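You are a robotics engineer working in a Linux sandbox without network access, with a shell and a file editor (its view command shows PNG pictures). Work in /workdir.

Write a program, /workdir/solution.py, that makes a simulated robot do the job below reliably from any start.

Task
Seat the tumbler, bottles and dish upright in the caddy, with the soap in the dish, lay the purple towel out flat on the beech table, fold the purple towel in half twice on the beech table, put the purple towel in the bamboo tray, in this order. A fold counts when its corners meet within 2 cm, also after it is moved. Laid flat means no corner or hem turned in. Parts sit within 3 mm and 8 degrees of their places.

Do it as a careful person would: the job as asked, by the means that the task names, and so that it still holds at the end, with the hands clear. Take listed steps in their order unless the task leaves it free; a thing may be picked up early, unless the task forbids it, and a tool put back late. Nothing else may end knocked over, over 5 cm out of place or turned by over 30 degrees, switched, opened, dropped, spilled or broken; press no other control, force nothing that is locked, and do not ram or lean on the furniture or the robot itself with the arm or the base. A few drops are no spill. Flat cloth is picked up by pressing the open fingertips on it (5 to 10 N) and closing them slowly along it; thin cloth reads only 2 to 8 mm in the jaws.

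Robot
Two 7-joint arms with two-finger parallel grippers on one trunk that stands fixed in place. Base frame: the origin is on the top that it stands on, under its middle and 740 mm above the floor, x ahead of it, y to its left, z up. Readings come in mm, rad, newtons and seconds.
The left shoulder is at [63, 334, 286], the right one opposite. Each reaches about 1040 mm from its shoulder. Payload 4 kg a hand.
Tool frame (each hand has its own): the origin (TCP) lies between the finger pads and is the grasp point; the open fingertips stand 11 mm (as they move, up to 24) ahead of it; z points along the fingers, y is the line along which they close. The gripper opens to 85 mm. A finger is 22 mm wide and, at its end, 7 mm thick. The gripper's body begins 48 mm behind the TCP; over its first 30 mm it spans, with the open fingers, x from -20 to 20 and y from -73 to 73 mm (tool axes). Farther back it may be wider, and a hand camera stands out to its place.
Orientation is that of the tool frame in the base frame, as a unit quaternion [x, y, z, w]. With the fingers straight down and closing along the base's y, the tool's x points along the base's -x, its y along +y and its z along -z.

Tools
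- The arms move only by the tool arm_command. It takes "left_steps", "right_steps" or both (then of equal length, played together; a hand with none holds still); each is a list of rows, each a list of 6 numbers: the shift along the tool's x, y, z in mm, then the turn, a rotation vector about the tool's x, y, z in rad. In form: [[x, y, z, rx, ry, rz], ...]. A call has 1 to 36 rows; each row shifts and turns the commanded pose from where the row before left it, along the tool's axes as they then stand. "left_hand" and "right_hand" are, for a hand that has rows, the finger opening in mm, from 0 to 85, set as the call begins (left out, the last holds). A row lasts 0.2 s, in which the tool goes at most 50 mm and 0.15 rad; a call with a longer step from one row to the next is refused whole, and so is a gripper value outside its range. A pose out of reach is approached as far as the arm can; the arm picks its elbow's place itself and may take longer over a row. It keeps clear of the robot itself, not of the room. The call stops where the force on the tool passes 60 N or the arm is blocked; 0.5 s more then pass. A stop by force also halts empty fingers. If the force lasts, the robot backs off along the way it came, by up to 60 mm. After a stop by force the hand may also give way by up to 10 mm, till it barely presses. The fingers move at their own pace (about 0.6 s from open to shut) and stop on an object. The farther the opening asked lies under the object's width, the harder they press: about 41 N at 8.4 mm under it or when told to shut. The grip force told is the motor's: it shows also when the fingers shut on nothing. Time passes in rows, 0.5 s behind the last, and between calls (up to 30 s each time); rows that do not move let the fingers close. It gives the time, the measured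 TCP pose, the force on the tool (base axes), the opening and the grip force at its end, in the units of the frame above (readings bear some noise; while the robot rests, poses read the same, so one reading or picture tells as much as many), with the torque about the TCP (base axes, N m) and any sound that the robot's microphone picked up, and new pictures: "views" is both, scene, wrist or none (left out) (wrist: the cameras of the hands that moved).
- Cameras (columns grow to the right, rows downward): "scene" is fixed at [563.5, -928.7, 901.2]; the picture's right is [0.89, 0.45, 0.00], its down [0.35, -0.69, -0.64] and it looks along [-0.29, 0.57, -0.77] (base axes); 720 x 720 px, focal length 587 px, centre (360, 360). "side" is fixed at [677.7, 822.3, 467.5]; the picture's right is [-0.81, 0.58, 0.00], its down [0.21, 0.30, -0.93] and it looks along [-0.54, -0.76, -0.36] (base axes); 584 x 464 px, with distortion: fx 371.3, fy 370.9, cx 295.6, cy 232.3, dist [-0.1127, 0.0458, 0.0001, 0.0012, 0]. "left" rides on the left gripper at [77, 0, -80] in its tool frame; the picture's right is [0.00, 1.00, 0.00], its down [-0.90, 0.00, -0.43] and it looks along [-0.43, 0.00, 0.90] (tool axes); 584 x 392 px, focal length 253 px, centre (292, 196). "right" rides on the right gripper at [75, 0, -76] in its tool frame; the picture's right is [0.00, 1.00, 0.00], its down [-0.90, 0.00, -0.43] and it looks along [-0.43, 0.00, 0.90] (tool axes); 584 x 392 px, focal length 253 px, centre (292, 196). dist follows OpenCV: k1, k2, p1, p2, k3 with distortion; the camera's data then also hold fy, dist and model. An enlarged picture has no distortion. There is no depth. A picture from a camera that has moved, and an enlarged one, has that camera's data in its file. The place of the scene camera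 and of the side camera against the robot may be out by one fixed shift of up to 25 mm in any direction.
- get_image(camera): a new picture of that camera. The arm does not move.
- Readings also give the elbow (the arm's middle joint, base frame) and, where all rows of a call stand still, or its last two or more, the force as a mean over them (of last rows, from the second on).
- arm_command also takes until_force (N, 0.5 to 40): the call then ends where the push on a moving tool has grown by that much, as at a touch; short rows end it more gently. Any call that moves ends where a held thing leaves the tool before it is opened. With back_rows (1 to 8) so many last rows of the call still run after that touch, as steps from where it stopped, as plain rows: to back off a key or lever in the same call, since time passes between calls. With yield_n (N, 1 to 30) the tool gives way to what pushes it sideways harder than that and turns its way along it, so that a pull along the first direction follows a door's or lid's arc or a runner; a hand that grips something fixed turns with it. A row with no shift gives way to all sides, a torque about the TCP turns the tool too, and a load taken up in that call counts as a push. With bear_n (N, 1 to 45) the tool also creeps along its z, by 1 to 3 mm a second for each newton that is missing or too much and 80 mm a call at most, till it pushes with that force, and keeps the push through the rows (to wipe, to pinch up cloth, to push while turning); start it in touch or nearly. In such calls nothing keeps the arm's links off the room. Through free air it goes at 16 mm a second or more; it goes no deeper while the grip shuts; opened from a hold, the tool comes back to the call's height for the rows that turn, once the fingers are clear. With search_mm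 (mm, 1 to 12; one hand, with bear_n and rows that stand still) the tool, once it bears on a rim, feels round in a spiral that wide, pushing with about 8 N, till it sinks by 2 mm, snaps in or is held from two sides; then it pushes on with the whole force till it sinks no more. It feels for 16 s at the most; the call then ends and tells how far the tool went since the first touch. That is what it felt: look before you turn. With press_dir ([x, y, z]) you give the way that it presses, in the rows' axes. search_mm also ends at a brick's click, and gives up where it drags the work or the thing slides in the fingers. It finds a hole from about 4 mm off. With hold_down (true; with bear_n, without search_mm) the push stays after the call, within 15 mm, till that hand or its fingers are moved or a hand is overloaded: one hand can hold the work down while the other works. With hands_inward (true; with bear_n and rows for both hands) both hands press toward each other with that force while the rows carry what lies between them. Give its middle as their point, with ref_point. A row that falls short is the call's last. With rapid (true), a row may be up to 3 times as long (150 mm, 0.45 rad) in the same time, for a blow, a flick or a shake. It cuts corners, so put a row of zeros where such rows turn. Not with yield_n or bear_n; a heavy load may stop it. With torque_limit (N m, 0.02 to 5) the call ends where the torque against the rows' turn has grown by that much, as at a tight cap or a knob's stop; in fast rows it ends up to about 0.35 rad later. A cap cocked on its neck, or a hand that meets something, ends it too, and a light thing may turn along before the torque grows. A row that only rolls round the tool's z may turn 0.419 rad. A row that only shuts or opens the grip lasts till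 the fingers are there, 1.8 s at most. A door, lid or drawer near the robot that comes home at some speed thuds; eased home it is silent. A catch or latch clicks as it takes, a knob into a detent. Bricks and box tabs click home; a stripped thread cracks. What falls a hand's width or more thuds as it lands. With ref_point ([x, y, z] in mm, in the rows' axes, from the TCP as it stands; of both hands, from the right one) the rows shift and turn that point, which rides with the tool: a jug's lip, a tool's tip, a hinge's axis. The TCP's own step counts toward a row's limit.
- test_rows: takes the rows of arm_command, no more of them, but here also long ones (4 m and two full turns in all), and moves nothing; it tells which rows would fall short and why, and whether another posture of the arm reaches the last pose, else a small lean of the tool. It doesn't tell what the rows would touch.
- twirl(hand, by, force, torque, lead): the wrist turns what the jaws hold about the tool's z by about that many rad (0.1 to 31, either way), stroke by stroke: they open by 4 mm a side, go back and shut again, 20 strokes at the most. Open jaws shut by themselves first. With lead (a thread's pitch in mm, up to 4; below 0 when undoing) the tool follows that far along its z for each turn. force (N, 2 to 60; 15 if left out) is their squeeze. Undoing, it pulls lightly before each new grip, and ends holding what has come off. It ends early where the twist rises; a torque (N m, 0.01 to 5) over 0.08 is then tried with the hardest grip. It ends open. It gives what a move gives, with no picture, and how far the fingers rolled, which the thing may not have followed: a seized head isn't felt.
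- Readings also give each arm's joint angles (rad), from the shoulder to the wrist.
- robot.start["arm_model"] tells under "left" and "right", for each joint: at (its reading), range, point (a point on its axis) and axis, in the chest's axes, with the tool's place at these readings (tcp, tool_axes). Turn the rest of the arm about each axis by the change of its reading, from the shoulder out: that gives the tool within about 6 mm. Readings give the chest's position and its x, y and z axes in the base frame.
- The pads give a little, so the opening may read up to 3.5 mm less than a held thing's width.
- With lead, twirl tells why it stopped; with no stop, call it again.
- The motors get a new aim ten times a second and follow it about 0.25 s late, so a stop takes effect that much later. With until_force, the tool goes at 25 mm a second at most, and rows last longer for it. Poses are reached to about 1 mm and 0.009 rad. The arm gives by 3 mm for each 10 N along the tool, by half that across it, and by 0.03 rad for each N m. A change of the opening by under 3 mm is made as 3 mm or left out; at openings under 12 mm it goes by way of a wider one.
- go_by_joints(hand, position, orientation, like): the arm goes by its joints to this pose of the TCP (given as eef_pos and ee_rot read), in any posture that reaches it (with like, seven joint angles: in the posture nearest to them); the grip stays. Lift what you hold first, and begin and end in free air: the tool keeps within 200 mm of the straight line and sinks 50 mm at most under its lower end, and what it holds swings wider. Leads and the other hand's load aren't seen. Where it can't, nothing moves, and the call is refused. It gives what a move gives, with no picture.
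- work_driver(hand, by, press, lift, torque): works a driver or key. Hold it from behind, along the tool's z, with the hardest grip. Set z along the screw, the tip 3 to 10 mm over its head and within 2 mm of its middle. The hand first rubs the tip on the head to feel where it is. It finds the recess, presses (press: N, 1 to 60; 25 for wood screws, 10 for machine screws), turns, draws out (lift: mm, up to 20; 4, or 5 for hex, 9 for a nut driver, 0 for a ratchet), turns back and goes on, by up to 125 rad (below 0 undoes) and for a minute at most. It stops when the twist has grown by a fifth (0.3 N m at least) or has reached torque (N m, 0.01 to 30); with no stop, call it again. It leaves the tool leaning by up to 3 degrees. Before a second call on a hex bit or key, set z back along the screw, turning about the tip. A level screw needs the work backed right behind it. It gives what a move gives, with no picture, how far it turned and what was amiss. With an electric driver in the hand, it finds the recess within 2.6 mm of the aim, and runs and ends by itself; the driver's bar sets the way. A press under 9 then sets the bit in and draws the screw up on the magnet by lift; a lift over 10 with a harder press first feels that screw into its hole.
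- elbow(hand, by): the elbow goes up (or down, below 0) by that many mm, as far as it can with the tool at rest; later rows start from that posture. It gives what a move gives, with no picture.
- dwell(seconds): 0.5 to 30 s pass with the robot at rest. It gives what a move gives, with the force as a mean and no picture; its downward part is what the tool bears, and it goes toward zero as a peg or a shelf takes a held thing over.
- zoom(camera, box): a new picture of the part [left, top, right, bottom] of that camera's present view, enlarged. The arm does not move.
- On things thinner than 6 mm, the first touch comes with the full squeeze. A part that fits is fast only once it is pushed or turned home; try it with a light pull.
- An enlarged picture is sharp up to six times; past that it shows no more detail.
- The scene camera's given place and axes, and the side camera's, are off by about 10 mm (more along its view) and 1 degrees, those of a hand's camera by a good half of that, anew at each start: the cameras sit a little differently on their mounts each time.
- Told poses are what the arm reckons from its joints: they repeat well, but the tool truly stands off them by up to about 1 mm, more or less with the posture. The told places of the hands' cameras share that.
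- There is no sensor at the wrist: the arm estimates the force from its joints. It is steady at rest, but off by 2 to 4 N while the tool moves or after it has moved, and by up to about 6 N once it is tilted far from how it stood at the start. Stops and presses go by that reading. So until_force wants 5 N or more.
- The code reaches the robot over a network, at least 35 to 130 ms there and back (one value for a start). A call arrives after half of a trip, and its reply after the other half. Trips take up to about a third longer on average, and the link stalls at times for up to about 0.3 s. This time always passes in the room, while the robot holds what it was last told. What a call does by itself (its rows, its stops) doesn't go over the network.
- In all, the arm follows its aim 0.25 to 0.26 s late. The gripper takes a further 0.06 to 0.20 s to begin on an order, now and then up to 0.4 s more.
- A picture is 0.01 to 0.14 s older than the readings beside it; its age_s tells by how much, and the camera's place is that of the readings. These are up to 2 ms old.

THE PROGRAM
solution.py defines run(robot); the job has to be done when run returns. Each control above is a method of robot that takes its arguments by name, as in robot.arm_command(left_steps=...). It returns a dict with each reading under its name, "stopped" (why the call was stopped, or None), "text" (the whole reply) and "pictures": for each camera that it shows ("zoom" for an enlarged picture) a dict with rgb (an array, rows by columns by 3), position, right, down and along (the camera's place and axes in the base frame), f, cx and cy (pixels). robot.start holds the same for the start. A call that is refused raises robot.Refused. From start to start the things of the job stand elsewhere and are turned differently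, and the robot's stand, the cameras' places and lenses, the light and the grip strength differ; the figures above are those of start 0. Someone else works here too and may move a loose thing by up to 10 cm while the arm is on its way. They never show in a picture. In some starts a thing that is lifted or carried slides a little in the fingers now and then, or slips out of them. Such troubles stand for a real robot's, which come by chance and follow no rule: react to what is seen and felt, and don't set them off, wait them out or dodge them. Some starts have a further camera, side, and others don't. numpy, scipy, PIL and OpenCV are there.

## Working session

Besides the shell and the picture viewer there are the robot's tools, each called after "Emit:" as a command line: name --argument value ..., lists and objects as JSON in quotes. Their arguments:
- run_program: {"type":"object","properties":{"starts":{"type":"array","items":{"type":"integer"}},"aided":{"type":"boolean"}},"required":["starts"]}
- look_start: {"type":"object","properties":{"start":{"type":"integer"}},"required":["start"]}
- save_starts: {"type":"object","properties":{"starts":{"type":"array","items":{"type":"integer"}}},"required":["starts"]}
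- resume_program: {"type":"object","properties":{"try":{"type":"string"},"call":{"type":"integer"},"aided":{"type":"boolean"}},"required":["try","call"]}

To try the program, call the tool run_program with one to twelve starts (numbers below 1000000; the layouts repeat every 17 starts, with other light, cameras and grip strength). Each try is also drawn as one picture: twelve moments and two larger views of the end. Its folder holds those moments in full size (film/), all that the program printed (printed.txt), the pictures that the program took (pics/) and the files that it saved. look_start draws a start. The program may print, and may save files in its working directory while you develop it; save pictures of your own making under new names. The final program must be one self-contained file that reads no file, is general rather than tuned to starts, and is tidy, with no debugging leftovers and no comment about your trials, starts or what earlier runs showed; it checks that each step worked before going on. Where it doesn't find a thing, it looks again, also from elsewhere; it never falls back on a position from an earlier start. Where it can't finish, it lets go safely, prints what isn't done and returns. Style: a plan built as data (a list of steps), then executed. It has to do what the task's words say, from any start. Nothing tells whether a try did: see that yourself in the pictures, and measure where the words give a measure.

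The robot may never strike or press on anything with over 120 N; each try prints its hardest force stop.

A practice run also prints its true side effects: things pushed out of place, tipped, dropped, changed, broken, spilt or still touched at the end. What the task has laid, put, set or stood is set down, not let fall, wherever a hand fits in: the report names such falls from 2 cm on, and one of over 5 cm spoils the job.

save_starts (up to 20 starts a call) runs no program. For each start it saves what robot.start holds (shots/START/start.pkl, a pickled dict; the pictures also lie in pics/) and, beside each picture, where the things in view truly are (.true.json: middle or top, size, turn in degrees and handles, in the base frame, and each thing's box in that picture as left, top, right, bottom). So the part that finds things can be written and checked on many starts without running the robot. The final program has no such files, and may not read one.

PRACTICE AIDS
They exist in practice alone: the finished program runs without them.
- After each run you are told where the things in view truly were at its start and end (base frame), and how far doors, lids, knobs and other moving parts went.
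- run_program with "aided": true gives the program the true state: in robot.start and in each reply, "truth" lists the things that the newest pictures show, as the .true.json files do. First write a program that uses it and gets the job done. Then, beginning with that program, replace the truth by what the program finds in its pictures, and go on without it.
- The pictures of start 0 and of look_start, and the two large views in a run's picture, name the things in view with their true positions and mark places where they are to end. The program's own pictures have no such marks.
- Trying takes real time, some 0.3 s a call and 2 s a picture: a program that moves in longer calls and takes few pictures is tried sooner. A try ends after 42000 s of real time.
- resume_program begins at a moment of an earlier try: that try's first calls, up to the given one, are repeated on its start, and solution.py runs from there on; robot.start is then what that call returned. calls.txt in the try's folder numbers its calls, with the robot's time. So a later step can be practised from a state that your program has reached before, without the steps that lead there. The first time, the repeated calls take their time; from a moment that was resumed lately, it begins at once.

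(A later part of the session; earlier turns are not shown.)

```bash
cd /workdir; cat dev/p1_core.py
```

```text
"""Fills the bathroom caddy, then spreads the towel, folds it twice and puts it in the tray.

Lengths are in mm and angles in degrees, in the robot's base frame.
"""
from collections import Counter, namedtuple
from contextlib import suppress
from copy import copy
from functools import partial
from itertools import combinations, product

import cv2
import numpy as np
from scipy import ndimage
from scipy.optimize import least_squares
from scipy.spatial.transform import Rotation

LEFT, RIGHT = 'left', 'right'
HANDS = (LEFT, RIGHT)
OTHER = {LEFT: RIGHT, RIGHT: LEFT}
SIDE = {LEFT: 1, RIGHT: -1}
SHOULDER = {LEFT: np.array([60., 330., 286.]), RIGHT: np.array([60., -330., 286.])}
UPPER_ARM, FOREARM, WRIST_TO_TCP = 420.8, 314.3, 309.5
WIDE_OPEN = 85
TABLE_FRONT = 570.
TOOL_DOWN = np.diag([-1., 1., -1.])
UP = np.array([0., 0., 1.])
CUBE = np.array(list(product((-1., 1.), repeat=3)))


class Trouble(Exception):
    """A step did not work as it should."""


# ---------------------------------------------------------------- geometry

def wrap(angle):
    return (angle + 180) % 360 - 180


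def direction(angle):
    return np.array([np.cos(np.radians(angle)), np.sin(np.radians(angle))])


def bearing(vector):
    return np.degrees(np.arctan2(vector[1], vector[0]))


def length(vector):
    return np.linalg.norm(vector, axis=-1)


def unit(vector):
    return vector / np.maximum(length(vector), 1e-9)[..., None]


def across(vector):
    """The plane vector turned a quarter turn to the left."""
    return np.stack([-vector[..., 1], vector[..., 0]], axis=-1)


def cross(a, b):
    return a[..., 0] * b[..., 1] - a[..., 1] * b[..., 0]


def turn(vector):
    return Rotation.from_rotvec(vector, degrees=True).as_matrix()


def tool_axes(yaw, lean=(0., 0.)):
    return turn([lean[1], -lean[0], 0]) @ turn([0, 0, yaw]) @ TOOL_DOWN


class Pose(namedtuple('Pose', 'position yaw lean', defaults=[(0., 0.)])):
    """A tool pose. The hand camera looks the way of `yaw`; the fingers point down,
    tipped toward the plane vector `lean` by that vector's length in degrees."""

    @property
    def axes(self):
        return tool_axes(self.yaw, self.lean)


def offset(pose, shift):
    return pose._replace(position=pose.position + shift)


def pose_of(position, axes):
    lean = np.degrees(np.arccos(np.clip(-axes[2, 2], -1, 1))) * direction(bearing(axes[:, 2]))
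    upright = turn([lean[1], -lean[0], 0]).T @ axes
    return Pose(np.array(position, float), bearing(-upright[:, 0]), lean)


def finger_reach(opening):
    """How far the fingertips stand ahead of the TCP."""
    return np.sqrt(3266 - (opening / 2 - 5.5) ** 2) - 32.9


def heading(hand, position):
    return bearing(np.asarray(position[:2]) - SHOULDER[hand][:2])


def wrist_twist(hand, position, yaw):
    """About the last joint's angle; the joint cannot pass half a turn."""
    return wrap(yaw - heading(hand, position) - 180)


def between(hand, first, last, count):
    """Evenly spaced poses from one to another, with the wrist turning the way that it can."""
    ends = [[*p.position, heading(hand, p.position) + 180 + wrist_twist(hand, p.position, p.yaw), *p.lean] for p in (first, last)]
    return [Pose(q[:3], q[3], q[4:]) for q in np.linspace(*ends, count)]


def easier_yaw(hand, position, yaw):
    """Of the two yaws with the same closing line, the one that twists the wrist less."""
    return min((yaw, yaw + 180), key=lambda y: abs(wrist_twist(hand, position, y)))


def elbow_and_wrist(hand, position, axes):
    """Where these joints are with the elbow up."""
    wrist = position - WRIST_TO_TCP * axes[:, 2] - SHOULDER[hand]
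    span = np.clip(length(wrist), 110, 734)
    slope = (np.arctan2(length(wrist[:2]), wrist[2])
             - np.arccos((UPPER_ARM ** 2 + span ** 2 - FOREARM ** 2) / (2 * UPPER_ARM * span)))
    return SHOULDER[hand] + UPPER_ARM * np.r_[np.sin(slope) * unit(wrist[:2]), np.cos(slope)], SHOULDER[hand] + wrist


def last_joint(hand, pose):
    """The last joint's angle, also for a leaning tool."""
    elbow, wrist = elbow_and_wrist(hand, pose.position, pose.axes)
    return bearing((wrist - elbow) @ pose.axes)


def reach_margin(hand, position, axes):
    """Positive where the arm takes this pose with ease and its elbow stays over the table."""
    elbow, wrist = elbow_and_wrist(hand, position, axes)
    span, radius = length(wrist - SHOULDER[hand]), length((wrist - SHOULDER[hand])[:2])
    bend = np.degrees(np.arccos(np.clip(unit(wrist - elbow) @ axes[:, 2], -1, 1)))
    return min(span - 265, 705 - span, 3 * (110 - bend), elbow[0] + 80, radius - 70)


def balls(start, end, radius):
    """A rod as a row of balls (x, y, z, radius)."""
    count = int(length(np.subtract(end, start)) / radius) + 2
    return np.column_stack([np.linspace(start, end, count), np.full(count, float(radius))])


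def gap(these, those):
    return np.min(length(these[:, None, :3] - those[:, :3]) - these[:, None, 3] - those[:, 3])


HAND_BODY = np.vstack([
    balls((0, 0, -310), (0, 0, -115), 46),      # wrist
    balls((0, -50, -70), (0, 50, -70), 22),     # knuckles
    balls((-45, 0, -85), (-45, 0, -115), 20),   # cable box
    balls((45, 0, -110), (80, 0, -88), 19),     # camera
    balls((62, -32, -152), (62, 32, -152), 24)])
HAND_SHAPE = np.vstack([HAND_BODY, balls((0, 0, -50), (0, 0, 10), 16)])
TRUNK_SHAPE = np.vstack([
    balls((0, 0, 0), (0, 0, 900), 18), balls((0, 0, 0), (0, 0, 30), 46), balls((-90, 0, 108), (45, 0, 108), 26),
    *[balls(shoulder * (1, 1, 0), shoulder, 52) for shoulder in SHOULDER.values()]])


def hand_shape(position, axes):
    return np.column_stack([position + HAND_SHAPE[:, :3] @ axes.T, HAND_SHAPE[:, 3]])


def arm_shape(hand, position, axes):
    elbow, wrist = elbow_and_wrist(hand, position, axes)
    return np.vstack([balls(SHOULDER[hand], elbow, 50), balls(elbow, wrist, 46), hand_shape(position, axes)])


def arms_gap(poses):
    return gap(*(arm_shape(hand, poses[hand].position, poses[hand].axes) for hand in HANDS))


# ---------------------------------------------------------------- the arms

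class Arms:
    """Motion and readings."""

    def __init__(self, robot):
        self.robot = robot
        self.state = dict(robot.start)
        self.lenses = {hand: self._lens(hand) for hand in HANDS}
        self.table_colour = {hand: np.zeros(3) for hand in HANDS}
        self.obstacles = TRUNK_SHAPE

    def call(self, name, **arguments):
        try:
            reply = getattr(self.robot, name)(**arguments)
        except self.robot.Refused as refusal:
            raise Trouble(f'{name} was refused: {refusal}') from refusal
        self.state.update(reply)
        return reply

    def position(self, hand):
        return np.array(self.state[f'{hand}_eef_pos'], float)

    def axes(self, hand):
        return Rotation.from_quat(self.state[f'{hand}_ee_rot']).as_matrix()

    def pose(self, hand):
        return pose_of(self.position(hand), self.axes(hand))

    def poses(self):
        return {hand: self.pose(hand) for hand in HANDS}

    def opening(self, hand):
        return self.state[f'{hand}_opening']

    def force(self, hand):
        return np.array(self.state[f'{hand}_contact_force'], float)

    def reachable(self, hand, point, yaw, along=None, lean=(0., 0.), ahead=0.):
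        """The pose with the point so far ahead of the TCP, and the least further lean (along a line) that it needs."""
        lines = [direction(heading(hand, point)), direction(0)] if along is None else [along]
        for tip, line in product(sorted(range(-45, 76, 3), key=abs), lines):
            axes = tool_axes(yaw, lean + tip * line)
            position = np.asarray(point, float) - ahead * axes[:, 2]
            if reach_margin(hand, position, axes) > 0 and gap(hand_shape(position, axes), self.obstacles) > 10:
                return Pose(position, yaw, lean + tip * line)
        raise Trouble(f'the {hand} hand cannot reach {np.round(point)}')

    def shifted(self, hand, shift):
        pose = self.pose(hand)
        return self.reachable(hand, pose.position + shift, pose.yaw, lean=pose.lean)

    def at_height(self, hand, height):
        pose = self.pose(hand)
        return self.reachable(hand, (*pose.position[:2], height), pose.yaw)

    def in_the_open(self, hand, height):
        """The pose at this height over the hand, brought out from between the arms' bases and off the other hand."""
        x, _, z = self.position(hand)
        return self.shifted(hand, (max(250 - x, 0), 60 * SIDE[hand] * (arms_gap(self.poses()) < 80), height - z))

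    def _waypoints(self, hand, poses):
        """The present pose and the given ones as vectors, each yaw wound into the wrist's range."""
        here = self.pose(hand)
        joint = -SIDE[hand] * np.degrees(self.state[f'{hand}_joint angles'][6])
        twists = [joint + wrap(wrist_twist(hand, here.position, here.yaw) - joint)]
        for previous, pose in zip([here] + poses, poses):
            twist = wrist_twist(hand, pose.position, pose.yaw)
            if abs(wrap(pose.yaw - previous.yaw)) < 1:
                twist = twists[-1] + wrap(twist - twists[-1])
            twists.append(twist)
        return np.array([[*pose.position, heading(hand, pose.position) + 180 + twist, *pose.lean]
                         for pose, twist in zip([here] + poses, twists)])

    def _check_way(self, tracks):
        """Refuses a move that would bring a hand against an obstacle, or the arms against each other."""
        gaps = []
        for moment in zip(*tracks.values()):
            poses = self.poses() | dict(zip(tracks, moment))
            gaps.append([arms_gap(poses)] + [gap(hand_shape(p.position, p.axes), self.obstacles) for p in moment])
        if np.any(np.min(gaps, axis=0) < np.minimum(gaps[0], 0) - 2):
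            raise Trouble('the way is not clear')

    def raise_elbow(self, hand):
        """Brings an elbow that has wandered back to where the clearance checks take it to be."""
        elbow, _ = elbow_and_wrist(hand, self.position(hand), self.axes(hand))
        if length(elbow - self.state[f'{hand}_elbow']) > 90:
            self.call('elbow', hand=hand, by=float(elbow[2] - self.state[f'{hand}_elbow'][2] + 10))

    def move(self, paths, step=45., swing=8., openings=None, rest=0, **options):
        """Takes each hand through its poses. Returns whether a touch that was asked for ended the move."""
        paths = {hand: path if isinstance(path, list) else [path] for hand, path in paths.items()}
        points = {hand: self._waypoints(hand, path) for hand, path in paths.items()}
        legs = np.array([np.diff(p, axis=0) for p in points.values()])
        counts = np.ceil(np.maximum(length(legs[..., :3]) / step, 1.03 * length(legs[..., 3:]) / swing).max(axis=0))
        times = np.concatenate([[0]] + [i + np.arange(1, n + 1) / n for i, n in enumerate(np.maximum(counts, 1))])
        tracks, rows = {}, {}
        for hand, p in points.items():
            line = np.array([np.interp(times, np.arange(len(p)), column) for column in p.T]).T
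            track = tracks[hand] = [Pose(q[:3], q[3], q[4:]) for q in line]
            rows[hand] = [[*(a.axes.T @ (b.position - a.position)), *Rotation.from_matrix(a.axes.T @ b.axes).as_rotvec()]
                          for a, b in zip(track, track[1:])] + [[0.] * 6] * rest
        self._check_way(tracks)
        options.update({f'{hand}_hand': float(np.clip(width, 0, WIDE_OPEN)) for hand, width in (openings or {}).items()})
        for first in range(0, len(times) - 1 + rest, 36):
            part = {f'{hand}_steps': np.array(r[first:first + 36]).tolist() for hand, r in rows.items()}
            stopped = self.call('arm_command', **part, **options)['stopped']
            if stopped and 'until_force' in options and 'left the tool' not in stopped:
                return True
            if stopped:
                raise Trouble(stopped)
        for hand, p in points.items():
            if length(self.position(hand) - p[-1, :3]) > 20:
                raise Trouble(f'the {hand} hand fell short of {np.round(p[-1, :3])}')
            if p[-1, 2] > 200:
                self.raise_elbow(hand)
        return False

    def straighten(self, hand):
        """Brings an arm that hangs free back into its usual posture if its joints have wandered from that."""
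        joints, here = np.array(self.state[f'{hand}_joint angles']), self.pose(hand)
        flipped = joints[5] < 0 or abs(joints[4]) > 2.2
        if flipped:
            here = Pose(np.r_[here.position[:2], max(here.position[2], 320.)], heading(hand, here.position) + 180)
            joints[4:] = 0., 1.5, 0.
        if flipped or abs(joints[2]) > 0.85:
            elbow, wrist = elbow_and_wrist(hand, here.position, here.axes)
            upper, fore = unit(elbow - SHOULDER[hand]), unit(wrist - elbow)
            facing = heading(hand, wrist)
            joints[:4] = -SIDE[hand] * np.radians(facing), np.arcsin(upper[:2] @ direction(facing)), 0., np.arccos(upper @ fore)
            self.call('go_by_joints', hand=hand, position=here.position.tolist(),
                      orientation=Rotation.from_matrix(here.axes).as_quat().tolist(), like=joints.tolist())

    def grip(self, openings, rows=1, **options):
        for hand, width in openings.items():
            options.update({f'{hand}_hand': float(np.clip(width, 0, WIDE_OPEN)), f'{hand}_steps': [[0.] * 6] * rows})
        return self.call('arm_command', **options)

    def view(self, hand, points=None):
        """A picture from a hand's camera, enlarged to the given points if there are any."""
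        if points is None:
            picture = self.call('get_image', camera=hand)['pictures'][hand]
        else:
            lens = self.lenses[hand]
            pixels = np.clip(lens.pixel((points - self.position(hand)) @ self.axes(hand)), 0, lens.size)
            half = lens.size / 2 * np.clip(np.max((np.ptp(pixels, axis=0) + 16) / lens.size), 0.2, 1)
            middle = np.clip((pixels.min(axis=0) + pixels.max(axis=0)) / 2, half, lens.size - half)
            box = np.round(np.r_[middle - half, middle + half]).astype(int).tolist()
            picture = self.call('zoom', camera=hand, box=box)['pictures']['zoom']
        return View(picture, self.axes(hand), self.lenses[hand].fix, self.table_colour[hand])

    def _lens(self, hand):
        """The first view of a hand's camera, put into the tool's frame."""
        picture, axes = dict(self.state['pictures'][hand]), self.axes(hand)
        picture['position'] = picture['position'] - self.position(hand)
        picture.update({key: np.dot(picture[key], axes) for key in ('position', 'right', 'down', 'along')})
        return View(picture, np.eye(3), np.zeros(6))

    def calibrate(self, centres):
        """Turns each hand about its camera, and finds from the views how the camera sits on its mount."""
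        views = {hand: [] for hand in centres}
        for hand in centres:
            self.straighten(hand)
        for spin, tip in ((-85, 0), (0, 20), (0, -20), (85, 0)):
            poses = {}
            for hand, centre in centres.items():
                yaw = heading(hand, centre) + 180 + SIDE[hand] * spin
                lean = tip * across(direction(yaw)) - 8 * direction(yaw)
                poses[hand] = Pose(centre - tool_axes(yaw, lean) @ self.lenses[hand].origin, yaw, lean)
            self.move(poses, openings={hand: WIDE_OPEN for hand in centres}, rest=1)
            for hand in centres:
                views[hand].append(self.view(hand))
        for hand, centre in centres.items():
            self.lenses[hand].refit(align(views[hand], centre[:2]))
            self.table_colour[hand] = table_colour(views[hand], centre[:2])

    def is_calibrated(self):
        return all(0 < length(lens.fix[:3]) < 40 and length(lens.fix[3:]) < 4 for lens in self.lenses.values())

    def lift_clear(self):
        for hand in HANDS:
            with suppress(Trouble):
                self.move({hand: offset(self.pose(hand), max(0, 300 - self.position(hand)[2]) * UP)})


# ---------------------------------------------------------------- pictures

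class View:
    """A picture with its camera; `fix` is the camera's shift and turn on its mount."""

    def __init__(self, picture, mount, fix, table=(0., 0., 0.)):
        self.table_colour, self._tinted = table, {}
        self.rgb = np.asarray(picture['rgb'])
        self.focal = float(picture['f'])
        self.centre = np.array([picture['cx'], picture['cy']], float) - 0.5
        self.size = np.array(self.rgb.shape[1::-1])
        self.mount = mount
        self.hidden = np.zeros(self.rgb.shape[:2], np.uint8)
        self.told_origin = np.array(picture['position'], float)
        told = np.array([picture['right'], picture['down'], picture['along']], float).T
        self.told_axes = Rotation.from_matrix(told).as_matrix()
        self.refit(fix)

    def refit(self, fix):
        self.fix = fix
        self.origin = self.told_origin + self.mount @ fix[:3]
        self.axes = turn(self.mount @ fix[3:]) @ self.told_axes

    def pixel(self, points):
        local = (np.asarray(points) - self.origin) @ self.axes
        return self.centre + self.focal * local[..., :2] / np.maximum(local[..., 2:], 1.)

    def ray(self, pixels):
        flat = (np.asarray(pixels, float) - self.centre) / self.focal
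        return unit(flat @ self.axes[:, :2].T + self.axes[:, 2])

    def on_plane(self, pixels, height):
        ray = self.ray(pixels)
        return self.origin + ray * ((height - self.origin[2]) / np.minimum(ray[..., 2], -0.05))[..., None]

    def logs(self, blur=0.8):
        """The logarithms of red, green and blue."""
        return np.moveaxis(np.log(cv2.GaussianBlur(self.rgb.astype(np.float32), (0, 0), blur) + 8), 2, 0)

    def tinted(self, tint):
        """The weighted sum of the colours' logarithms, less that of the table."""
        if tuple(tint) not in self._tinted:
            self._tinted[tuple(tint)] = np.float32(np.tensordot(tint, self.logs(), 1) - np.dot(tint, self.table_colour))
        return self._tinted[tuple(tint)]

    def without(self, shapes):
        """This view, less what lies behind some convex shapes, each given by its points."""
        view = copy(self)
        view.hidden = self.hidden.copy()
        for points in shapes:
            cv2.fillConvexPoly(view.hidden, cv2.convexHull(np.int32(np.clip(self.pixel(points), -9999, 9999))), 1)
        return view

    def clear(self, pixels, margin=3):
        """Which pixels lie in the picture and are not hidden, as by the camera's own open fingers."""
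        column, row = np.moveaxis(np.clip(pixels, 0, self.size - 1).astype(int), -1, 0)
        inside = np.all((pixels >= margin) & (pixels < self.size - margin), axis=-1) & (self.hidden[row, column] == 0)
        in_tool = self.ray(pixels) @ self.mount
        ahead, aside = -in_tool[..., 0] / in_tool[..., 2], np.abs(in_tool[..., 1] / in_tool[..., 2])
        return inside & (ahead < np.where(aside < 0.36, 1.25, 0.66))


def sample(image, pixels):
    pixels = np.asarray(pixels)
    return ndimage.map_coordinates(image, [pixels[..., 1], pixels[..., 0]], order=1, mode='nearest')


def lifted(points, height):
    """Plane points as points in space at the given height."""
    points = np.asarray(points, float)
    return np.concatenate([points, np.full(points.shape[:-1] + (1,), float(height))], axis=-1)


def table_colour(views, middle):
    """The logarithms of red, green and blue on the table, which is most of what is bright round a spot."""
    spots = lifted(middle + np.stack(np.meshgrid(*[np.arange(-210, 211, 10)] * 2), axis=-1), 0)
    logs = np.hstack([[sample(log, pixels[view.clear(pixels)]) for log in view.logs()]
                      for view, pixels in ((view, view.pixel(spots)) for view in views)])
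    return np.median(logs[:, logs[0] > np.median(logs[0])], axis=1)


def align(views, middle):
    """The camera's shift and turn on its mount that make views from one spot agree; the views take it on."""
    xs, ys = np.arange(middle[0] - 260, TABLE_FRONT + 20, 1.5), middle[1] + np.arange(-260, 260, 1.5)
    grid = lifted(np.stack(np.meshgrid(xs, ys), axis=-1), 8)
    greys = [view.logs(0.6).mean(axis=0) for view in views]
    clear = [ndimage.binary_erosion(view.clear(view.pixel(grid)), iterations=12)[::3, ::3] for view in views]
    usual = np.array([5, 5, 5, 0.5, 0.5, 0.5])

    def mismatch(fix, blur):
        plans = []
        for view, grey in zip(views, greys):
            view.refit(fix * usual)
            plan = cv2.remap(grey, view.pixel(grid).astype(np.float32), None, cv2.INTER_CUBIC, None, cv2.BORDER_REPLICATE)
            plans.append((cv2.GaussianBlur(plan, (0, 0), blur) - cv2.GaussianBlur(plan, (0, 0), 2.5 * blur))[::3, ::3])
        return np.concatenate([40 * (plans[i] - plans[j])[clear[i] & clear[j]]
                               for i, j in combinations(range(len(views)), 2)] + [fix])

    fix = np.zeros(6)
    for blur in (6, 6, 6, 3, 3, 3, 1.5, 1.5, 1.2, 1.2):
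        errors = mismatch(fix, blur)
        slopes = np.column_stack([(mismatch(fix + step, blur) - errors) / 0.1 for step in 0.1 * np.eye(6)])
        weights = 1 / np.sqrt(1 + errors ** 2)
        fix -= np.linalg.lstsq(slopes * weights[:, None], errors * weights, rcond=None)[0]
    for view in views:
        view.refit(fix * usual)
    return fix * usual
```

```bash
cd /workdir; cat dev/p4_plan.py dev/x20.py dev/x14.py dev/mk.py dev/dbg.py
```

```text
# ---------------------------------------------------------------- the plan

# A step of the job. `is_done` checks its result, and `recover` frees the hands after trouble. A step that
# `builds_on` the one before needs that one's result to hold when it is tried again.
Step = namedtuple('Step', 'name act is_done recover tries builds_on', defaults=[False])
SETBACKS = (Trouble, ArithmeticError, LookupError, ValueError, cv2.error)     # the others come of useless pictures
CALIBRATION_SPOTS = {RIGHT: np.array([350., -480., 380.]), LEFT: np.array([380., 60., 380.])}


def make_plan(arms):
    caddy, towel = CaddyWork(arms), TowelWork(arms)
    return [
        Step('calibrate the hand cameras', partial(arms.calibrate, CALIBRATION_SPOTS), arms.is_calibrated, arms.lift_clear, 3),
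        Step('find the caddy and its parts', caddy.measure_up, caddy.is_measured, arms.lift_clear, 3),
        *[Step(f'seat part {count} of 6 in the caddy', caddy.seat_next, partial(caddy.has_seated, count), caddy.recover, 6)
          for count in range(1, 7)],
        Step('find the tray', lambda: towel.mark_out(caddy.caddy), towel.has_lane, arms.lift_clear, 3),
        Step('lay the towel out flat', towel.spread, towel.is_flat, towel.put_down, 30),
        Step('fold the towel in half', towel.fold_lengthwise, towel.is_halved, towel.put_down, 8, builds_on=True),
        Step('fold the towel in half again', towel.fold_across, towel.is_quartered, towel.put_down, 8, builds_on=True),
        Step('put the towel in the tray', towel.put_in, towel.is_in_tray, towel.put_down, 6, builds_on=True),
        Step('free the view of the caddy', towel.park_both, towel.is_parked, arms.lift_clear, 3),
        Step('see that the parts still sit in the caddy', caddy.look_over, partial(caddy.has_seated, 6), caddy.recover, 4),
        Step('take the hands clear', towel.park_both, towel.is_parked, arms.lift_clear, 3)]


def holds(step):
    try:
        return step.is_done()
    except SETBACKS as trouble:
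        print(f'Check of "{step.name}": {trouble}')
        return False


def execute(plan):
    """Carries out the steps, each till its check holds. Returns those that could not be done."""
    index, tries = 0, Counter()
    while index < len(plan) and tries[index] < plan[index].tries:
        step = plan[index]
        tries[index] += 1
        try:
            step.act()
        except SETBACKS as trouble:
            print(f'Step "{step.name}": {trouble}')
            NOTE('TROUBLE', trouble)
            with suppress(*SETBACKS):
                step.recover()
        if holds(step):
            index += 1
            continue
        while plan[index].builds_on and not holds(plan[index - 1]):
            index -= 1
    return plan[index:]


def run(robot):
    arms = Arms(robot)
    undone = execute(make_plan(arms))
    if undone:
        arms.lift_clear()
        print('Not done: ' + '; '.join(step.name for step in undone) + '.')
    else:
        print('The job is done.')

def NOTE(*a):
    log('   #', *a)
    if a[0] == 'TROUBLE' and not isinstance(a[1], Trouble): log(traceback.format_exc())
def scene(arms): arms.call('get_image', camera='scene')
def side(arms):
    try: arms.call('get_image', camera='side')
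    except Trouble: pass
def LOOK(arms): side(arms)
_carry = TowelWork.carry
def carry(self, paths, **k):
    _carry(self, paths, **k)
    if {'fold_across', 'put_in'} & set(callers()) and 'take' not in callers(): side(self.arms)
TowelWork.carry = carry
_tt = TowelWork.take_tip
def take_tip(self, hand):
    d = _tt(self, hand); log('TIP', hand, round(d)); return d
TowelWork.take_tip = take_tip
def named(name):
    f = getattr(TowelWork, name)
    def g(self, *a, **k):
        if callers()[-1] == 'spread': print(name, end=' ')
        return f(self, *a, **k)
    setattr(TowelWork, name, g)
for n in ('open_up', 'drape', 'draw_back'): named(n)
def gaps(arms):
    c = np.array(own(arms)[0], float); d = lambda i, j: int(round(length(c[i, :2] - c[j, :2])))
    return [d(0, 1), d(2, 3), max(d(0, 2), d(0, 3), d(1, 2), d(1, 3))]
def setup(robot):
    arms = Arms(robot); w = TowelWork(arms); cd = truth(arms, 'caddy')[0]
    return arms, w, Thing(CADDY, np.r_[cd['centre'][:2], 6.], turn((0, 0, cd['yaw'] + 90)))
ORDER = {}
def flatten(w, limit):
    for attempt in range(8):
        if w.arms.state['time'] > limit and w.outline().area < 90000: return False
        try: w.spread()
        except Trouble as t:
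            log('TROUBLE', t); print('trouble', str(t)[:50], end=' '); scene(w.arms); w.put_down()
        flat = w.is_flat(); log('RECT', flat, w.outline().rectangle(), int(w.outline().area), own(w.arms))
        if flat: return True
        if w.arms.state['time'] > limit + 130: return False
def folds(w):
    arms = w.arms
    for name, act, check in (('FOLD1', w.fold_lengthwise, w.is_halved), ('FOLD2', w.fold_across, w.is_quartered), ('TRAY', w.put_in, w.is_in_tray)):
        act(); ok = check(); g = gaps(arms); log(name, ok, own(arms), g); print(name, ok, g, end='; ')
        if max(g[:2]) > 40 or name == 'FOLD2' and g[2] > 45: return
        if name != 'FOLD1': closeup(w)
def closeup(w):
    arms = w.arms; q = w.outline(12).quadrangle()[1]; hand = LEFT if q[1] > 50 else RIGHT
    arms.move({hand: arms.reachable(hand, (*(q + (-30, 20)), 170), 135)}); arms.view(hand, np.r_[q, 10] + CUBE * (55, 55, 10))
def run(robot):
    arms, w, caddy = setup(robot); k = ORDER.get(tuple(int(x) for x in caddy.position[:2]), 0)
    try:
        arms.calibrate(CALIBRATION_SPOTS); w.mark_out(caddy); log('K', k, w.low, w.high, arms.is_calibrated())
        log('FIX', {h: l.fix.tolist() for h, l in arms.lenses.items()}, {h: c.tolist() for h, c in arms.table_colour.items()})
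        if not flatten(w, 110): print('not flat'); return
        print('flat at', round(arms.state['time']), own(arms)[1])
        folds(w)
    except Exception as t:
        log('TROUBLE', traceback.format_exc()); print('failed', str(t)[:80]); scene(arms)

KINDS = {'caddy': CADDY, 'tumbler': TUMBLER, 'bottle': BOTTLE, 'dish': DISH, 'soap': SOAP}
ARMS = []
def show(a):
    if isinstance(a, Thing):
        T = [t for t in ARMS[0].state.get('truth') or [] if t['name'].split()[-1] == a.kind.name and 'centre' in t]
        s = f"{a.kind.name[:4]}{a.middle.round().astype(int).tolist()}t{a.tilt:.1f}".replace(' ', '')
        if T:
            t = min(T, key=lambda t: length(t['centre'] - a.middle)); e = a.middle - t['centre']
            s += f"/{t['tilt']} e({e[0]:.1f},{e[1]:.1f},{e[2]:.1f})"
            if a.kind.size[0] != a.kind.size[1]: s += f"y{wrap(2 * (bearing(a.axes[:, 1]) - t['yaw'])) / 2:.1f}"
        return s
    if isinstance(a, Transfer): return f"{a.part.kind.name} c{a.cost:.0f} to {a.seat.middle.round()} t{a.seat.tilt:.0f} lean {length(a.pick.lean):.0f}/{length(a.place.lean):.0f} yaw {a.pick.yaw:.0f}/{a.place.yaw:.0f} h{a.height}"
    return str(a.round(1)) if isinstance(a, np.ndarray) else f'{a:.2f}' if isinstance(a, float) else str(a)
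def NOTE(*a): log('   #', *[show(x) for x in a])
N = [0]
def SPOIL(goal, up):
    N[0] += 1
    if (N[0] + ODD[0]) % 2 or N[0] > 6: return goal
    d = 4 * unit(np.cross(goal.axes[:, 1], up)) * (1 if N[0] % 4 < 2 else -1); log('   # SPOIL', d); return offset(goal, d)
ODD = [0]
def run(robot):
    ODD[0] = int(robot.start['truth'][1]['centre'][0]) % 2
    arms = Arms(robot); SHOW_TOWEL[0] = False; ARMS[:] = [arms]; work = CaddyWork(arms); troubles = []
    try:
        for h in HANDS: arms.straighten(h)
        arms.calibrate({RIGHT: np.array([350, -480, 380.]), LEFT: np.array([380, 60, 380.])}); log('FIX', {h: l.fix.round(2).tolist() for h, l in arms.lenses.items()})
        arms.move({LEFT: arms.reachable(LEFT, (400, 300, 330), 180)})
        work.measure_up(); log('FIX', arms.lenses[RIGHT].fix.round(2).tolist()); NOTE('measured', work.caddy)
        while len(work.seated()) < 6 and len(troubles) < 4:
            try: work.seat_next(); log('SEATED', len(work.seated()))
            except Trouble as t:
                troubles.append(f'{COUNT[0]}:{t}'); log('TROUBLE', t); work.recover()
        work.go(arms.reachable(RIGHT, (330, -520, 300), 90))
        print('seated', len(work.seated()), 't', round(arms.state['time']), troubles)
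    except Exception as t:
        log('FAIL', traceback.format_exc()); print('failed', str(t)[:80], troubles)
# python3 dev/mk.py xNN start... : builds solution.py, with ORDER = variant index by caddy position
import sys,json,glob
src=''.join(open('/workdir/dev/'+f+'.py').read() for f in ('p1_core','p2a_see','p2_caddy','p3_towel','p4_plan','dbg',sys.argv[1]))
O={}
for i,k in enumerate(sys.argv[2:]):
    c=[t for t in json.load(open(glob.glob(f'/workdir/shots/{int(k)%17}/pics/*scene.true.json')[0]))['things'] if 'caddy' in t['name']][0]
    O[tuple(int(x) for x in c['centre'][:2])]=i
open('/workdir/solution.py','w').write(src.replace('ORDER = {}','ORDER = '+repr(O)))

# ======== development overlay
import sys, time, pickle, traceback
np.set_printoptions(precision=1, suppress=True, linewidth=200)
LOG = open('log.txt', 'w'); T0 = time.time(); COUNT = [0]
def log(*a): print(*a, file=LOG, flush=True)
def truth(arms, name): return [t for t in arms.state.get('truth') or [] if name in t['name']]
def own(arms):
    t = [t for t in truth(arms, 'towel') if 'own_corners' in t]
    return (np.array(t[0]['own_corners']).astype(int).tolist(), t[0]['lies_open']) if t else ''
def callers():
    f = sys._getframe(2); out = []
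    while f and f.f_code.co_name != 'run':
        if f.f_code.co_name not in ('move', 'call', 'grip', 'view', 'carry', '<dictcomp>', '<listcomp>', '<lambda>'): out.append(f.f_code.co_name)
        f = f.f_back
    return out[::-1]
_call = Arms.call
def call(self, name, **k):
    r = _call(self, name, **k); COUNT[0] += 1; who = callers(); self.tag = f"{COUNT[0]:03d}_" + '_'.join(who[-2:])
    if name in ('get_image', 'zoom'):
        p = list(r['pictures'].values())[0]
        pickle.dump(dict(p, camera=k['camera'], fix={h: l.fix for h, l in self.lenses.items()}, colour=self.table_colour, truth=r.get('truth'), last={k: v for k, v in self.state.items() if k not in ('pictures', 'arm_model')}), open(self.tag + '.pkl', 'wb'))
        cv2.imwrite(self.tag + '.png', p['rgb'][:, :, ::-1]); log(self.tag, 'PIC', k['camera'])
    else:
        hs = [h for h in HANDS if h + '_steps' in k or k.get('hand') == h]
        log(self.tag, f"t{r['time']:.0f}", *[f"{h[0].upper()}{self.position(h).round().astype(int).tolist()}w{self.opening(h):.1f}F{length(self.force(h)):.0f}" for h in hs],
            str(own(self)).replace(' ', '') if SHOW_TOWEL[0] else '', ('STOP ' + r['stopped'][:90]) if r.get('stopped') else '', r.get('sound') or '')
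    return r
Arms.call = call
SHOW_TOWEL = [True]
def box(c, s, yaw): return np.array(c[:2]) + np.array([[i * s[0] / 2, j * s[1] / 2] for i in (-1, 1) for j in (-1, 1)]) @ turn([0, 0, yaw])[:2, :2].T
def true_lane(arms):
    c, r = truth(arms, 'caddy')[0], truth(arms, 'tray')[0]
    return box(c['centre'], c['size'], c['yaw'])[:, 1].max(), box(r['top'], (200, 300), r['yaw'])[:, 1].min(), r
```

```bash
cd /workdir/runs; for s in 0 3 11 8 1; do echo "== $s"; grep -E "RECT True|take_pinch|FOLD1" 020_start$s/log.txt | grep -B6 -m1 FOLD1 | cut -c1-190; done; for s in 12 13 14 15 16 4; do echo "== 019 $s";  grep -E "pinch|FOLD1" 019_start$s/log.txt | grep -B3 -m1 FOLD1 | cut -c1-190; done
```

```text
== 0
066_take_pinch t157 L[505, 32, 23]w60.0F6 R[468, -208, 22]w60.7F9 ([[492,-210,2],[12,-183,3],[70,99,3],[549,37,2]],0.97)  
067_take_pinch t163 L[508, 30, 28]w6.4F10 R[470, -209, 29]w8.5F10 ([[471,-205,2],[40,-190,3],[82,103,7],[526,41,2]],0.91)  
RECT True (array([313.6, -62.7]), array([ 1., -0.]), array([501.3, 299.9])) 147720 ([[563, -211, 3], [67, -209, 3], [69, 87, 7], [563, 83, 9]], 1.0)
083_take_pinch t206 L[318, 68, 27]w60.5F2 R[317, -196, 25]w60.5F3 ([[563,-211,3],[67,-209,3],[69,87,7],[563,83,9]],1.0)  
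084_take_pinch t207 L[318, 68, 24]w60.5F4 R[318, -196, 22]w60.7F8 ([[563,-211,3],[67,-209,3],[69,87,7],[563,83,9]],1.0)  
085_take_pinch t210 L[318, 68, 28]w3.9F9 R[318, -196, 27]w3.9F9 ([[543,-212,3],[90,-211,3],[91,87,7],[544,85,8]],0.92)  
FOLD1 True ([[539, -201, 8], [537, -198, 3], [537, 99, 3], [542, 95, 15]], 0.5) [4, 6, 300]
== 3
068_take_pinch t159 L[510, 75, 23]w60.0F4 R[499, -188, 22]w61.2F10 ([[539,-203,1],[53,-200,3],[72,87,3],[549,89,3]],0.99)  
069_take_pinch t162 L[511, 74, 28]w4.5F9 R[501, -187, 28]w11.5F9 ([[516,-202,1],[76,-207,3],[77,88,6],[530,88,3]],0.93)  
RECT True (array([311.6, -59.7]), array([1., 0.]), array([499.8, 298.9])) 147745 ([[560, -206, 3], [66, -207, 3], [64, 89, 3], [560, 90, 6]], 1.0)
085_take_pinch t205 L[314, 72, 26]w60.0F2 R[315, -193, 24]w60.0F2 ([[560,-206,3],[66,-207,3],[64,89,3],[560,90,6]],1.0)  
086_take_pinch t206 L[314, 72, 22]w60.8F8 R[316, -193, 22]w60.8F10 ([[560,-206,3],[66,-207,3],[64,89,3],[560,90,6]],1.0)  
087_take_pinch t212 L[315, 71, 28]w7.5F9 R[315, -192, 27]w4.8F9 ([[541,-207,3],[89,-208,3],[88,90,3],[541,91,6]],0.93)  
FOLD1 True ([[543, -196, 9], [540, -194, 3], [535, 101, 3], [541, 101, 10]], 0.51) [4, 6, 297]
== 11
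066_take_pinch t154 L[509, 74, 22]w60.5F6 R[503, -190, 22]w60.7F8 ([[542,-207,1],[55,-204,3],[69,80,3],[552,90,3]],0.98)  
067_take_pinch t157 L[512, 74, 27]w4.8F9 R[506, -189, 28]w4.3F10 ([[520,-207,2],[74,-209,3],[82,86,7],[532,89,3]],0.94)  
RECT True (array([317.4, -61.8]), array([ 1., -0.]), array([501.1, 297.9])) 146167 ([[560, -215, 7], [65, -205, 3], [75, 88, 3], [571, 81, 7]], 1.0)
083_take_pinch t204 L[324, 70, 26]w60.0F1 R[317, -193, 26]w60.5F1 ([[560,-215,7],[65,-205,3],[75,88,3],[571,81,7]],1.0)  
084_take_pinch t205 L[324, 69, 23]w60.0F6 R[317, -193, 22]w60.5F6 ([[560,-215,7],[65,-205,3],[75,88,3],[571,81,7]],1.0)  
085_take_pinch t210 L[326, 68, 27]w6.7F11 R[318, -192, 28]w9.6F10 ([[533,-220,6],[106,-211,3],[102,86,3],[552,78,7]],0.91)  
FOLD1 True ([[531, -197, 12], [528, -195, 3], [540, 101, 3], [545, 101, 13]], 0.5) [4, 5, 298]
== 8
070_take_pinch t160 L[509, 27, 23]w60.5F6 R[466, -232, 22]w60.8F6 ([[503,-256,1],[15,-195,3],[78,86,3],[551,35,4]],0.97)  
071_take_pinch t166 L[511, 26, 27]w6.1F9 R[468, -231, 28]w6.7F10 ([[481,-253,2],[35,-201,4],[82,91,6],[532,37,3]],0.93)  
RECT True (array([313.9, -67.1]), array([1., 0.]), array([501.6, 297.6])) 146297 ([[559, -216, 6], [62, -218, 4], [65, 79, 3], [561, 80, 10]], 1.0)
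086_take_pinch t209 L[318, 63, 26]w60.2F2 R[315, -199, 26]w60.5F2 ([[559,-216,6],[62,-218,4],[65,79,3],[561,80,10]],1.0)  
087_take_pinch t210 L[318, 63, 23]w60.5F5 R[316, -199, 22]w60.8F6 ([[559,-216,6],[62,-218,4],[65,79,3],[561,80,10]],1.0)  
088_take_pinch t213 L[320, 60, 29]w5.1F12 R[317, -197, 32]w6.1F14 ([[532,-218,6],[109,-225,4],[93,73,3],[533,80,10]],0.89)  
FOLD1 False ([[531, -235, 11], [526, -248, 3], [522, 50, 3], [516, 61, 13]], 0.51) [14, 13, 309]
== 1
066_take_pinch t157 L[506, 72, 22]w60.8F5 R[504, -193, 22]w60.8F7 ([[547,-208,2],[57,-203,3],[71,84,3],[549,90,3]],0.99)  
067_take_pinch t160 L[508, 72, 28]w4.0F9 R[505, -192, 27]w12.0F8 ([[523,-207,2],[77,-209,3],[76,88,5],[527,88,3]],0.93)  
RECT True (array([312.6, -58.9]), array([1., 0.]), array([499.4, 297.8])) 147221 ([[562, -203, 3], [67, -208, 3], [64, 88, 3], [560, 91, 8]], 1.0)
083_take_pinch t205 L[316, 74, 26]w60.4F0 R[317, -189, 27]w60.4F3 ([[562,-203,3],[67,-208,3],[64,88,3],[560,91,8]],1.0)  
084_take_pinch t206 L[316, 74, 22]w61.2F10 R[318, -189, 22]w60.8F5 ([[562,-203,3],[67,-208,3],[64,88,3],[560,91,8]],1.0)  
085_take_pinch t208 L[318, 73, 29]w7.2F11 R[319, -188, 29]w7.6F11 ([[535,-204,3],[110,-212,3],[91,84,3],[535,93,7]],0.9)  
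FOLD1 True ([[532, -189, 8], [526, -199, 3], [529, 96, 4], [520, 107, 10]], 0.51) [12, 14, 306]
== 019 12
079_take_pinch t190 L[310, 70, 26]w60.0F1 R[310, -195, 24]w60.4F2 ([[66,90,7],[561,83,6],[556,-213,7],[61,-206,3]],1.0)  
080_take_pinch t191 L[310, 70, 23]w60.4F7 R[310, -195, 22]w60.8F9 ([[66,90,7],[561,83,6],[556,-213,7],[61,-206,3]],1.0)  
081_take_pinch t194 L[310, 69, 27]w4.0F9 R[310, -194, 27]w4.0F9 ([[86,89,8],[539,86,6],[536,-212,7],[83,-208,3]],0.94)  
FOLD1 (array([423.2, -50.9]), array([1., 0.]), array([248.7, 302.1])) ([[535, 102, 3], [543, 99, 12], [544, -197, 12], [539, -195, 4]], 0.5) {'10': 8, '20': 299, '21': 296, '30': 297, '31': 
== 019 13
078_take_pinch t202 L[312, 75, 26]w60.0F2 R[310, -189, 26]w60.3F2 ([[68,89,3],[562,93,3],[561,-203,6],[65,-206,3]],1.0)  
079_take_pinch t203 L[313, 75, 22]w60.3F9 R[310, -189, 22]w60.3F6 ([[68,89,3],[562,93,3],[561,-203,6],[65,-206,3]],1.0)  
080_take_pinch t209 L[314, 74, 27]w4.3F9 R[311, -189, 28]w7.2F9 ([[88,89,3],[543,92,3],[537,-207,6],[88,-208,3]],0.93)  
FOLD1 (array([418. , -48.5]), array([ 1., -0.]), array([254.7, 299.5])) ([[534, 99, 3], [543, 100, 8], [538, -197, 11], [531, -198, 3]], 0.5) {'10': 9, '20': 296, '21': 297, '30': 297, '31':
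== 019 14
== 019 15
079_take_pinch t202 L[316, 67, 26]w60.5F1 R[317, -194, 26]w60.1F1 ([[72,90,8],[565,82,6],[563,-213,3],[68,-206,6]],1.0)  
080_take_pinch t202 L[315, 66, 23]w60.5F5 R[318, -194, 23]w60.5F7 ([[72,90,8],[565,82,6],[563,-213,3],[68,-206,6]],1.0)  
081_take_pinch t208 L[316, 66, 28]w5.0F8 R[318, -193, 28]w4.0F9 ([[92,87,8],[543,85,6],[541,-213,3],[94,-210,6]],0.93)  
FOLD1 (array([418.5, -52.2]), array([ 1., -0.]), array([249.9, 303.5])) ([[533, 101, 3], [542, 95, 11], [538, -200, 8], [537, -195, 3]], 0.51) {'10': 10, '20': 301, '21': 295, '30': 296, '31
== 019 16
== 019 4
061_take_pinch t148 L[306, 31, 26]w60.3F1 R[314, -230, 25]w59.9F2 ([[65,24,3],[541,66,4],[562,-225,3],[73,-262,5]],0.99)  
062_take_pinch t149 L[306, 31, 22]w60.7F8 R[314, -229, 22]w59.9F6 ([[65,24,3],[541,66,4],[562,-225,3],[73,-262,5]],0.99)  
063_take_pinch t152 L[307, 31, 28]w4.8F9 R[314, -229, 28]w4.8F10 ([[71,22,6],[515,65,4],[538,-229,3],[103,-272,5]],0.91)  
FOLD1 (array([ 416.7, -113.8]), array([1., 0.]), array([249.8, 328.7])) ([[542, 16, 3], [514, 52, 3], [543, -241, 9], [521, -281, 5]], 0.52) {'10': 45, '20': 257, '21': 294, '30': 297, '31':
```

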